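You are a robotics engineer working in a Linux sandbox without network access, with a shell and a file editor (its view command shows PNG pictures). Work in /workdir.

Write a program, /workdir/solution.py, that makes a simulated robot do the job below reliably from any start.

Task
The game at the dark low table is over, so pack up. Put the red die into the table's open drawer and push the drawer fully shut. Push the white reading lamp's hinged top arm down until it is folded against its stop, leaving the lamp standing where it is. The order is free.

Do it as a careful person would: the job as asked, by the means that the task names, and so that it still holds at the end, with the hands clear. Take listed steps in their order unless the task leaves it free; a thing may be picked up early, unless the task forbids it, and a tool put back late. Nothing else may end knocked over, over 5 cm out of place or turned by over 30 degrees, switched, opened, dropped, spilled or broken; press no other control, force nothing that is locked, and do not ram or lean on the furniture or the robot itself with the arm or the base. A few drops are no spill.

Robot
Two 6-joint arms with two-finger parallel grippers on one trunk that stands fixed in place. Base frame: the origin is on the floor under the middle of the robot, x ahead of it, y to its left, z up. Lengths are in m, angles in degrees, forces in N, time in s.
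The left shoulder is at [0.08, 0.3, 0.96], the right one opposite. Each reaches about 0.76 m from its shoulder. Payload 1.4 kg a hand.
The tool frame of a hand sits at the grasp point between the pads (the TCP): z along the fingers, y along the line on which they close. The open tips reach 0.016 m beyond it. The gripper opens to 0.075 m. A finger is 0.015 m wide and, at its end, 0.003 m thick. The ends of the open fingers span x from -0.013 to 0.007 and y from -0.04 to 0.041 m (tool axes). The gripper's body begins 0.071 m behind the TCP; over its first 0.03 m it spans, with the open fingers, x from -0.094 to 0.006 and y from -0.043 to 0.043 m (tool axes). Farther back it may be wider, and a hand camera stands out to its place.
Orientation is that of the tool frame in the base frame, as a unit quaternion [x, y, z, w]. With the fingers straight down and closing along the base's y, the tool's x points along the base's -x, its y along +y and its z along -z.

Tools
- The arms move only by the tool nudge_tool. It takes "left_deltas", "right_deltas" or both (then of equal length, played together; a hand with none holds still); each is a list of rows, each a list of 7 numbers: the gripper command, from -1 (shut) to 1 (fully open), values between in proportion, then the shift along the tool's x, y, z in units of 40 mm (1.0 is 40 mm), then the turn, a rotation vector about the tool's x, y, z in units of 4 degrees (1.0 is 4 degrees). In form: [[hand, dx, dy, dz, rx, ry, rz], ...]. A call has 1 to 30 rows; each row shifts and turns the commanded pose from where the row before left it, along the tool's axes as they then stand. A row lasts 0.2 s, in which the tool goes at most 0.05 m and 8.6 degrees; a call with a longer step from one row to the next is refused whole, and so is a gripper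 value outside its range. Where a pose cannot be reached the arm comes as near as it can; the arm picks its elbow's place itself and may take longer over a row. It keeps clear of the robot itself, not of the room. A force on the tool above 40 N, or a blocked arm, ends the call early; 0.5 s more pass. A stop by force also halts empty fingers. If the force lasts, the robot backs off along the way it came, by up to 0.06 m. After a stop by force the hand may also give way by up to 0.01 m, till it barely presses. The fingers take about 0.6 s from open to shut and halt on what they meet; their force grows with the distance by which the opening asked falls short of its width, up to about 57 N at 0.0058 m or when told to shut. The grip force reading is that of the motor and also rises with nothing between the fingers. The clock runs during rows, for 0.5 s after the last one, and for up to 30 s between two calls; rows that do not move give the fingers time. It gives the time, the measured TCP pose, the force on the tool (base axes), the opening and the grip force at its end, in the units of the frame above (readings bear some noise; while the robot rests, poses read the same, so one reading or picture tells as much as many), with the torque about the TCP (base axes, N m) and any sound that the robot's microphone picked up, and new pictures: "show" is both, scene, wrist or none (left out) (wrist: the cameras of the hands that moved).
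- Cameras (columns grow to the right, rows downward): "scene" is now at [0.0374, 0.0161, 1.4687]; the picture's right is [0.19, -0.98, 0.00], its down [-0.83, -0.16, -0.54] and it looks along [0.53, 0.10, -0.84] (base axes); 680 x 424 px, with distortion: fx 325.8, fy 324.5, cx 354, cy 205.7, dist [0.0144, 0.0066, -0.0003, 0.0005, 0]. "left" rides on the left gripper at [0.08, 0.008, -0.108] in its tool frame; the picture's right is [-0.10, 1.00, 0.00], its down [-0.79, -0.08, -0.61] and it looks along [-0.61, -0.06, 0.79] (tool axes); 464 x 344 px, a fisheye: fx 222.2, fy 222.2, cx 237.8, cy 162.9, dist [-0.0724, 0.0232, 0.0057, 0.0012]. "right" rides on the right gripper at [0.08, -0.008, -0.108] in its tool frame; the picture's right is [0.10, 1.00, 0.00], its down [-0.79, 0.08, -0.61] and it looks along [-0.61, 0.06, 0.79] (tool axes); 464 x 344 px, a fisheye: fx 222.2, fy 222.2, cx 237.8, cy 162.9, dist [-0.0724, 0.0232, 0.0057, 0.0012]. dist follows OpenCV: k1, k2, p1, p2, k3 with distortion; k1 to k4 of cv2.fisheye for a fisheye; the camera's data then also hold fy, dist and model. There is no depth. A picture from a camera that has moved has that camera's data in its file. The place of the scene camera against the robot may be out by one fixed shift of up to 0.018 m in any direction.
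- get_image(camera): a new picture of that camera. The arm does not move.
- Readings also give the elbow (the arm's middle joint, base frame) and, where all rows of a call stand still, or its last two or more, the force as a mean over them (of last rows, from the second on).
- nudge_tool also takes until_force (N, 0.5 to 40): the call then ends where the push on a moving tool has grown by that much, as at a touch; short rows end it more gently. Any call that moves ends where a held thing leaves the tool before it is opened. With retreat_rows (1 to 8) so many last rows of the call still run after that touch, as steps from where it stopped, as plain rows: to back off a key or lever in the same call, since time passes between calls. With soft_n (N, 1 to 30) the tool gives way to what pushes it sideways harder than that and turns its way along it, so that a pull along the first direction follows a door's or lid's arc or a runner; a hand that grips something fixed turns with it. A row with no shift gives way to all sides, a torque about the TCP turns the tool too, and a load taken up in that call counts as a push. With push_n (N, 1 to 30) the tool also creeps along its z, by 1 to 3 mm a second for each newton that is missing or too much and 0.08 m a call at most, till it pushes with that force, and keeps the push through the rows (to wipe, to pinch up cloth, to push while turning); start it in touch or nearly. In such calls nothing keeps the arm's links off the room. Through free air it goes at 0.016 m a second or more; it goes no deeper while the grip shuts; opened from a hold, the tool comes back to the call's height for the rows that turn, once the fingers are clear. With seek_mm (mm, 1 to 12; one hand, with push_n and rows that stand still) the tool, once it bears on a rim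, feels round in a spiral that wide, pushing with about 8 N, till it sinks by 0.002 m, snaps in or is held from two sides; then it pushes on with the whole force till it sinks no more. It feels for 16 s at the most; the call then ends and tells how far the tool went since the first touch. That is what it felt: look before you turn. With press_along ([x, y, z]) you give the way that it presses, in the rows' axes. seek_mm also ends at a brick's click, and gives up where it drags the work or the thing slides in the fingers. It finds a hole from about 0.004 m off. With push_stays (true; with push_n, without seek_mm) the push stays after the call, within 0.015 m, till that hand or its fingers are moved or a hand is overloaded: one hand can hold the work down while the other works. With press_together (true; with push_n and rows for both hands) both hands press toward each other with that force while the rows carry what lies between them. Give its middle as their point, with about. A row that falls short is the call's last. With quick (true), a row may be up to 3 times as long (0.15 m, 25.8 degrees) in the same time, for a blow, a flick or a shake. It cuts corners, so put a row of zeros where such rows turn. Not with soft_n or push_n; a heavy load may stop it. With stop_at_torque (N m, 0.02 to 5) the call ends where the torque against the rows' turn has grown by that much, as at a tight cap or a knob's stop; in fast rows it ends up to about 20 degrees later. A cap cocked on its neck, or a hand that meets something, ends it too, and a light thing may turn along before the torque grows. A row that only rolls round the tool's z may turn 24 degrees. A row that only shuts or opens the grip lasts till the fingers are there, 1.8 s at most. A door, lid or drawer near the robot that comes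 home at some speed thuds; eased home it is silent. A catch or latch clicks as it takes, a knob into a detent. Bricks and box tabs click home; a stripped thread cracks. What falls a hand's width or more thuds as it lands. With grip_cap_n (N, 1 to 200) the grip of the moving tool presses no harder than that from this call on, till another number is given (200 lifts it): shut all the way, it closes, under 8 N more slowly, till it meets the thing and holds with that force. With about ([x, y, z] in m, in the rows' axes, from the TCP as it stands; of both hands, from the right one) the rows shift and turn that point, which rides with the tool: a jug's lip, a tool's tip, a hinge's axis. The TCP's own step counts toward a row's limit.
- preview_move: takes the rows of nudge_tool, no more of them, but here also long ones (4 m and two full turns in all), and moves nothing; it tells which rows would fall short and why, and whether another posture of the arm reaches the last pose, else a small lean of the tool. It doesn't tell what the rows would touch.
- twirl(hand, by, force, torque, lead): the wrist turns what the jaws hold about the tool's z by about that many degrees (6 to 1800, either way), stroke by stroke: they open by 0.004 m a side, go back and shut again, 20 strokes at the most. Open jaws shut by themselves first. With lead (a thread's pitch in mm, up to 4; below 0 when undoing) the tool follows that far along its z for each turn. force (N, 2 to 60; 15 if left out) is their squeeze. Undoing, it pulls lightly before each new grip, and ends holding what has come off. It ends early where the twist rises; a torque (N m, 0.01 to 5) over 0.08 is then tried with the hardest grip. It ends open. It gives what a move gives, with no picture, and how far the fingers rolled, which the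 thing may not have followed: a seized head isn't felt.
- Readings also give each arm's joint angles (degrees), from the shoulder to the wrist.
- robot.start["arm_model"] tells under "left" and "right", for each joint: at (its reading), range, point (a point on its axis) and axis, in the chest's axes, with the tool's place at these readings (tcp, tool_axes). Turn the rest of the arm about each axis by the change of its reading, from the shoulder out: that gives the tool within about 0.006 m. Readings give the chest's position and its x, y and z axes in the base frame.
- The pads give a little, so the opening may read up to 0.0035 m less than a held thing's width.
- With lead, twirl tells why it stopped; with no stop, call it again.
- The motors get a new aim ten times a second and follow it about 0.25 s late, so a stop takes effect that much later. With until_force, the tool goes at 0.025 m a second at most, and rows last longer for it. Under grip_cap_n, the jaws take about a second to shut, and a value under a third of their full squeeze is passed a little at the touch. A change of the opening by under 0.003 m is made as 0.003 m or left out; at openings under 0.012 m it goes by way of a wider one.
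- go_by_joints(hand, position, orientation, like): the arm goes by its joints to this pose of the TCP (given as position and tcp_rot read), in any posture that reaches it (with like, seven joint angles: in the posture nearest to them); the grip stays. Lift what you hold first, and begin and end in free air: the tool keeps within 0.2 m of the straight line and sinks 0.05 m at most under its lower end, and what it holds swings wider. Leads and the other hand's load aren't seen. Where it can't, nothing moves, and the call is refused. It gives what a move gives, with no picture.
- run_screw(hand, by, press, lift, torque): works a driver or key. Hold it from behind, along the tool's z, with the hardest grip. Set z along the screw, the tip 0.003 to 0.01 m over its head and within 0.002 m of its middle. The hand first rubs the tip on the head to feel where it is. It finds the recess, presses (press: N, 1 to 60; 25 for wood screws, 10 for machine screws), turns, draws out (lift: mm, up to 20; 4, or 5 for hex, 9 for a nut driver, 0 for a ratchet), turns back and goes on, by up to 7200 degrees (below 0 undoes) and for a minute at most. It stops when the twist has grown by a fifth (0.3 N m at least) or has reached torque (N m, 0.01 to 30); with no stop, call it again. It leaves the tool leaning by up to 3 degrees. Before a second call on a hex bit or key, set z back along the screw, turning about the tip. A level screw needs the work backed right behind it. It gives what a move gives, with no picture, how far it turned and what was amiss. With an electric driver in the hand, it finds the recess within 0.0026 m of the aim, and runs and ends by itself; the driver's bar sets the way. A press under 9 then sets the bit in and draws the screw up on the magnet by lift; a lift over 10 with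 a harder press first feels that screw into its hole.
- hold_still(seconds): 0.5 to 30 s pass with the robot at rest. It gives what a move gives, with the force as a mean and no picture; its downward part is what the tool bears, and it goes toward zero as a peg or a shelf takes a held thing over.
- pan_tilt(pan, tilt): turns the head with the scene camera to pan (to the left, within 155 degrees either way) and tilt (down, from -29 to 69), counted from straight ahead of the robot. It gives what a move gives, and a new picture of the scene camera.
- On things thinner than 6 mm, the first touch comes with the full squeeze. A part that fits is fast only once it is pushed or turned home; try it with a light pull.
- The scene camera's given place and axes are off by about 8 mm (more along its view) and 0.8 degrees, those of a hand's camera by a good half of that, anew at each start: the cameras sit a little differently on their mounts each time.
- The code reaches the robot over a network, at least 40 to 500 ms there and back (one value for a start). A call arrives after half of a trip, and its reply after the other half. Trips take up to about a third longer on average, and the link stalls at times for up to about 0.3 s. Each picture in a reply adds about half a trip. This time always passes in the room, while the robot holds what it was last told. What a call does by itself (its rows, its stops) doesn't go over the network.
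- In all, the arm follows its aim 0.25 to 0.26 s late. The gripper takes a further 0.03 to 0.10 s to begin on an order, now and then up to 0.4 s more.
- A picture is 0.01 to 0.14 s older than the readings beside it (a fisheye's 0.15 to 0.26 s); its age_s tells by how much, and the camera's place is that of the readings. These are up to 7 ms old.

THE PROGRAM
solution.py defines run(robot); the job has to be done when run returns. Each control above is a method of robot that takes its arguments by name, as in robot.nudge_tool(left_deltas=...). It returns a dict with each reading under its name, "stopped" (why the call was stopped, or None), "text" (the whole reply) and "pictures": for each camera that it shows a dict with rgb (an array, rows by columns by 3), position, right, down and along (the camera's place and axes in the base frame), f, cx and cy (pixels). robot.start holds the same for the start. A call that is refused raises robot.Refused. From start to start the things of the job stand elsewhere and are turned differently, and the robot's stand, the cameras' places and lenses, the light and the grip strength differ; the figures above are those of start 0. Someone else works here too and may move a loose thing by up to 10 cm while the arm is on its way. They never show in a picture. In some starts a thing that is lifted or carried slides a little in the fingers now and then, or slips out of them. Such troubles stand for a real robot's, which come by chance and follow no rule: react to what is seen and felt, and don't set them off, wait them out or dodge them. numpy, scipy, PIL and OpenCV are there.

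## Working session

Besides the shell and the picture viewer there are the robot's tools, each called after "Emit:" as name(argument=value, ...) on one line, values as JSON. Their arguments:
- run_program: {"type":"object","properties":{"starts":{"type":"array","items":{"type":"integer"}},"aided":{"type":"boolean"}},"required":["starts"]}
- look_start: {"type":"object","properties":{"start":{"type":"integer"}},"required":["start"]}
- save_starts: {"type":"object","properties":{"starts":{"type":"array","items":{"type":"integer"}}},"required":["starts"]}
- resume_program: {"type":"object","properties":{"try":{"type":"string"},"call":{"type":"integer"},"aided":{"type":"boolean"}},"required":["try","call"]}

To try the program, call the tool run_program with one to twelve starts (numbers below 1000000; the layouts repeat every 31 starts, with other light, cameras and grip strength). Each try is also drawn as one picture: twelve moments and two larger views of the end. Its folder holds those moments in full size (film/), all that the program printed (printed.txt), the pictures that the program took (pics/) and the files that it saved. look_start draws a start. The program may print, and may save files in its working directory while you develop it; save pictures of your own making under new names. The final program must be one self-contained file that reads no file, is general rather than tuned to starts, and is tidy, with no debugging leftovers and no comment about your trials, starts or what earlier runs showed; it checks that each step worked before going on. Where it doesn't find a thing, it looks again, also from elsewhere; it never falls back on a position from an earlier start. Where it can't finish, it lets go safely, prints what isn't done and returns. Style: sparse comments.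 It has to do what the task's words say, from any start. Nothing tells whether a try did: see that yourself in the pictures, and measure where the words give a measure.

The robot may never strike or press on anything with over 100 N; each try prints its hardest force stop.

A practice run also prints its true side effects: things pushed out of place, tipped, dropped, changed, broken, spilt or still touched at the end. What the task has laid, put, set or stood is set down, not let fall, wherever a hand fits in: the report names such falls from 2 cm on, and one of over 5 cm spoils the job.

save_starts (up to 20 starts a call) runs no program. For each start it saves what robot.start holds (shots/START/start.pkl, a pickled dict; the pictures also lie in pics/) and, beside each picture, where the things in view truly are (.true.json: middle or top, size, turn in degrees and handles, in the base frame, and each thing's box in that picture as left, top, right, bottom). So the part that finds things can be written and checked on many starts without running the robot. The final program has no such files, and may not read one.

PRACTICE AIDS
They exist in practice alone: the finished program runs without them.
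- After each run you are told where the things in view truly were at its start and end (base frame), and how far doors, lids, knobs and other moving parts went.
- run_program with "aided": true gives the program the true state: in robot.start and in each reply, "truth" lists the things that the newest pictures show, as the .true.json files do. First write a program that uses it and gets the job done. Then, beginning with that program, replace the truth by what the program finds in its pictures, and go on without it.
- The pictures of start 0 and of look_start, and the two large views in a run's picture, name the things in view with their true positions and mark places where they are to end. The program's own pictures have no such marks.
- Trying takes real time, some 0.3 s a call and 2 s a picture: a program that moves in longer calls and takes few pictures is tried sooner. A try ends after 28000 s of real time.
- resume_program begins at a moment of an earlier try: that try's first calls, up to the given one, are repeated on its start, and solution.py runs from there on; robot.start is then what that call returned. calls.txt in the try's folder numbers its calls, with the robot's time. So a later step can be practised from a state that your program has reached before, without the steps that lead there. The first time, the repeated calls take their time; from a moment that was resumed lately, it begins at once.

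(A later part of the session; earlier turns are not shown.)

View /tmp/a.png

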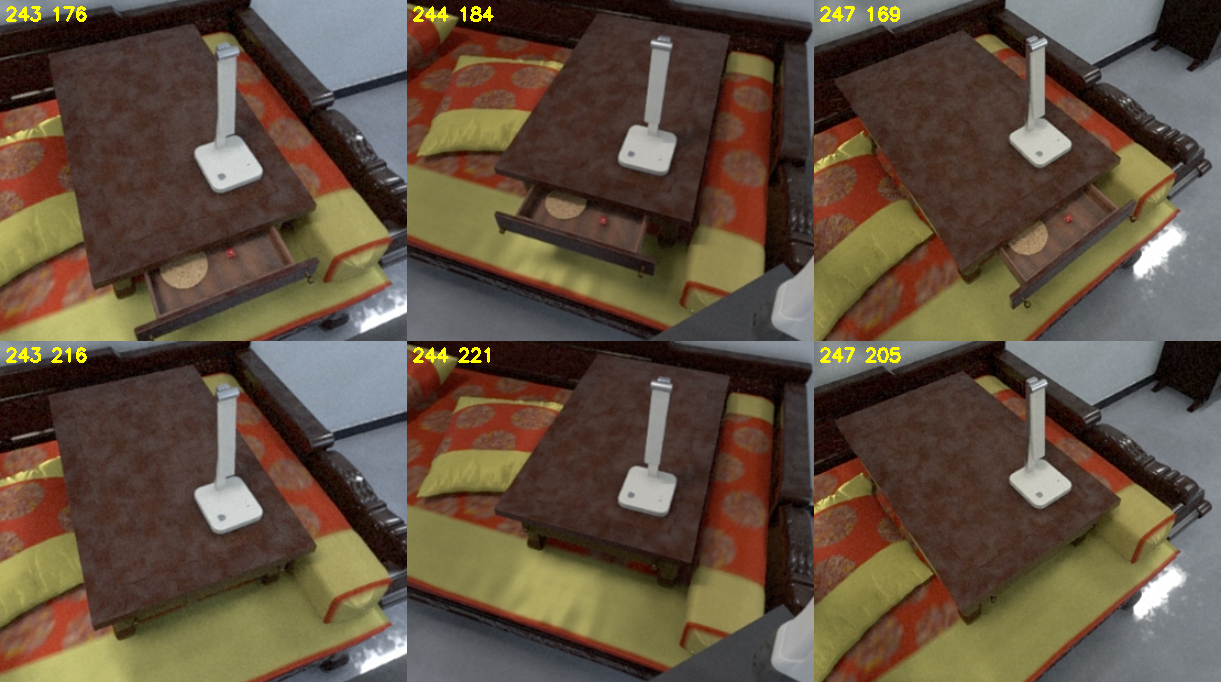

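View /tmp/b.png

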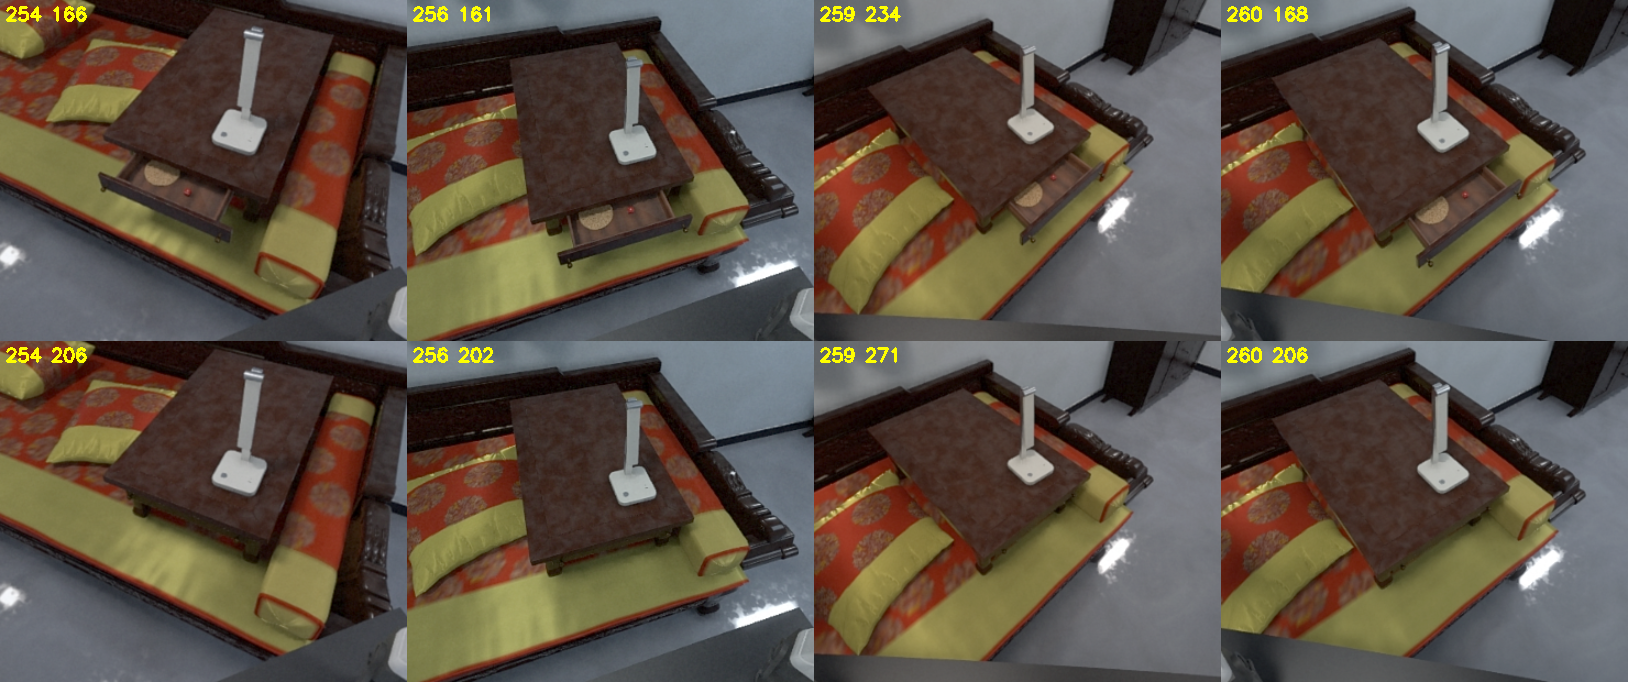

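View /tmp/c.png

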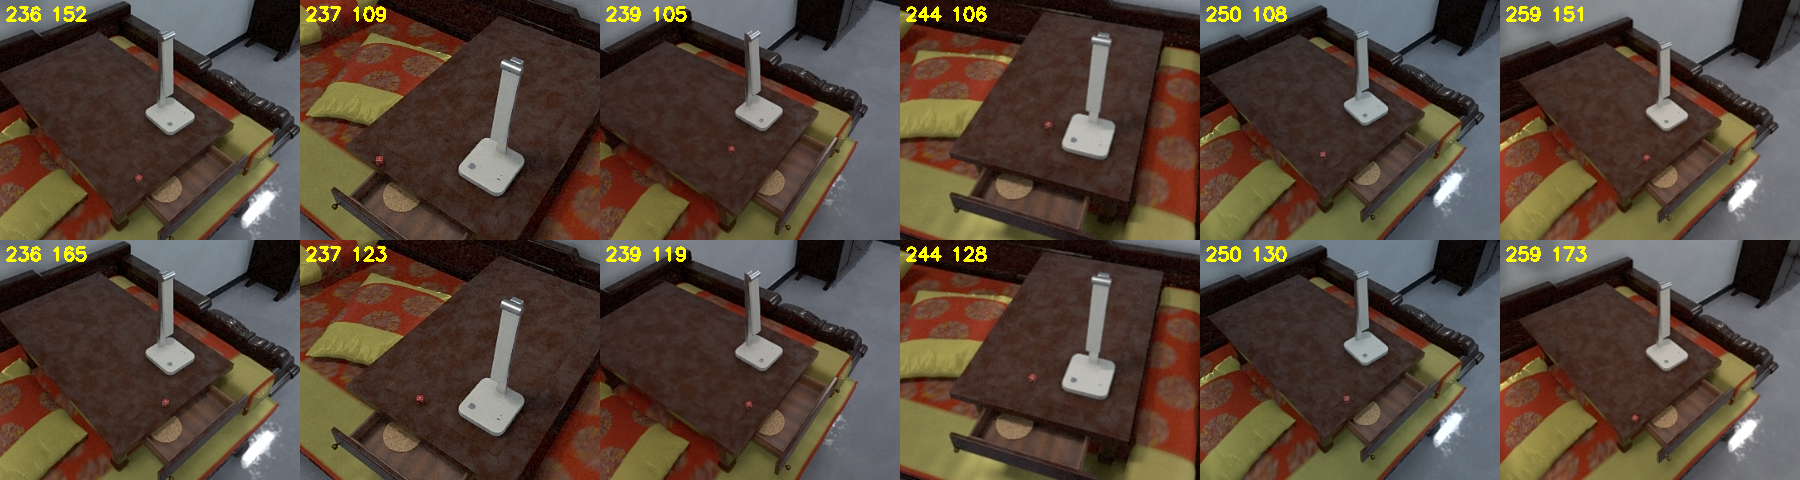

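```bash
cd /workdir/runs/067_start259/pics; ls *.png | tail -12; python3 - <<'EOF'
import glob,cv2,numpy as np
fs=[f for f in sorted(glob.glob('*.png')) if 'scene' not in f][-3:]
ims=[]
for f in fs:
    i=np.ascontiguousarray(np.uint8(255*(cv2.imread(f)[::-1,::-1]/255.)**.75));cv2.putText(i,f,(5,20),0,.6,(0,255,255),2);ims.append(i)
cv2.imwrite('/tmp/o.png',np.hstack(ims))
EOF
```

```text
167_right.png
173_scene.png
174_scene.png
177_right.png
182_right.png
185_right.png
189_right.png
200_right.png
234_scene.png
235_scene.png
270_scene.png
271_scene.png
```

View /tmp/o.png

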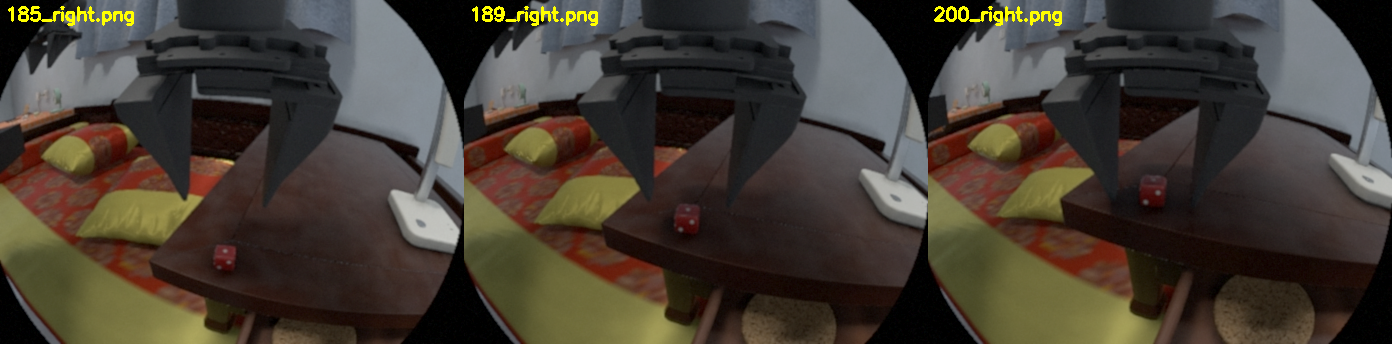

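```bash
cd /workdir/runs/067_start259/pics; python3 - <<'EOF'
import cv2,numpy as np
ims=[cv2.resize(np.uint8(255*(cv2.imread(f)[205:325,335:465]/255.)**.7),None,fx=5,fy=5,interpolation=cv2.INTER_CUBIC) for f in ('174_scene.png','234_scene.png')]
cv2.imwrite('/tmp/o.png',np.hstack(ims))
EOF
```

```text
(no output)
```

View /tmp/o.png

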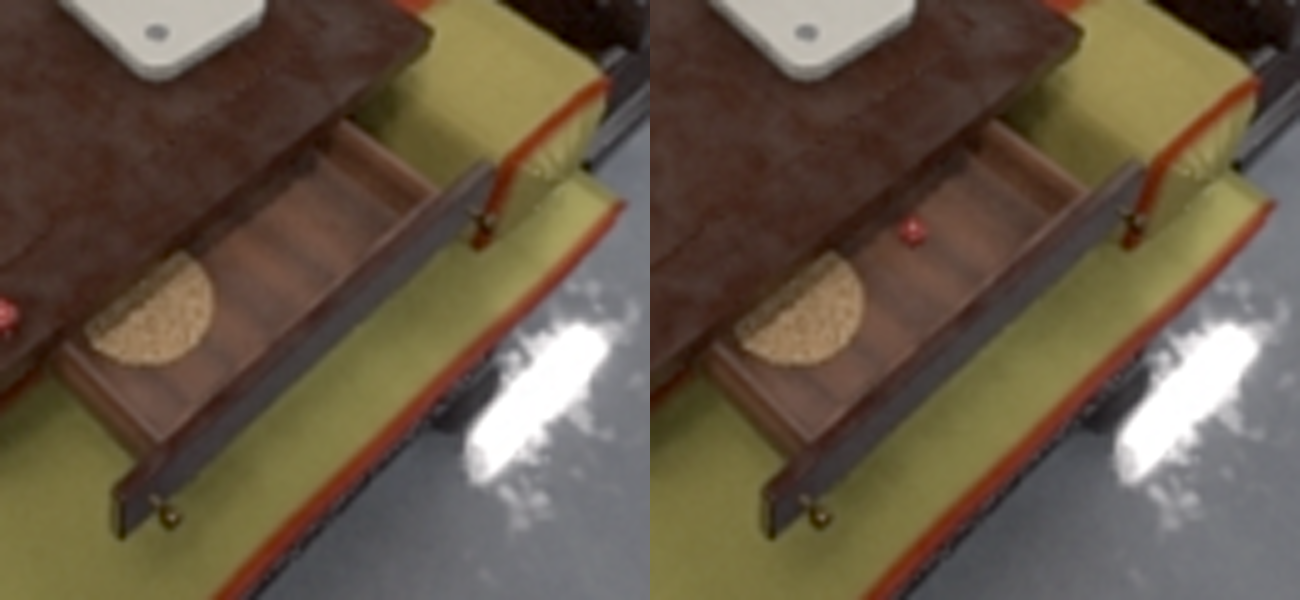

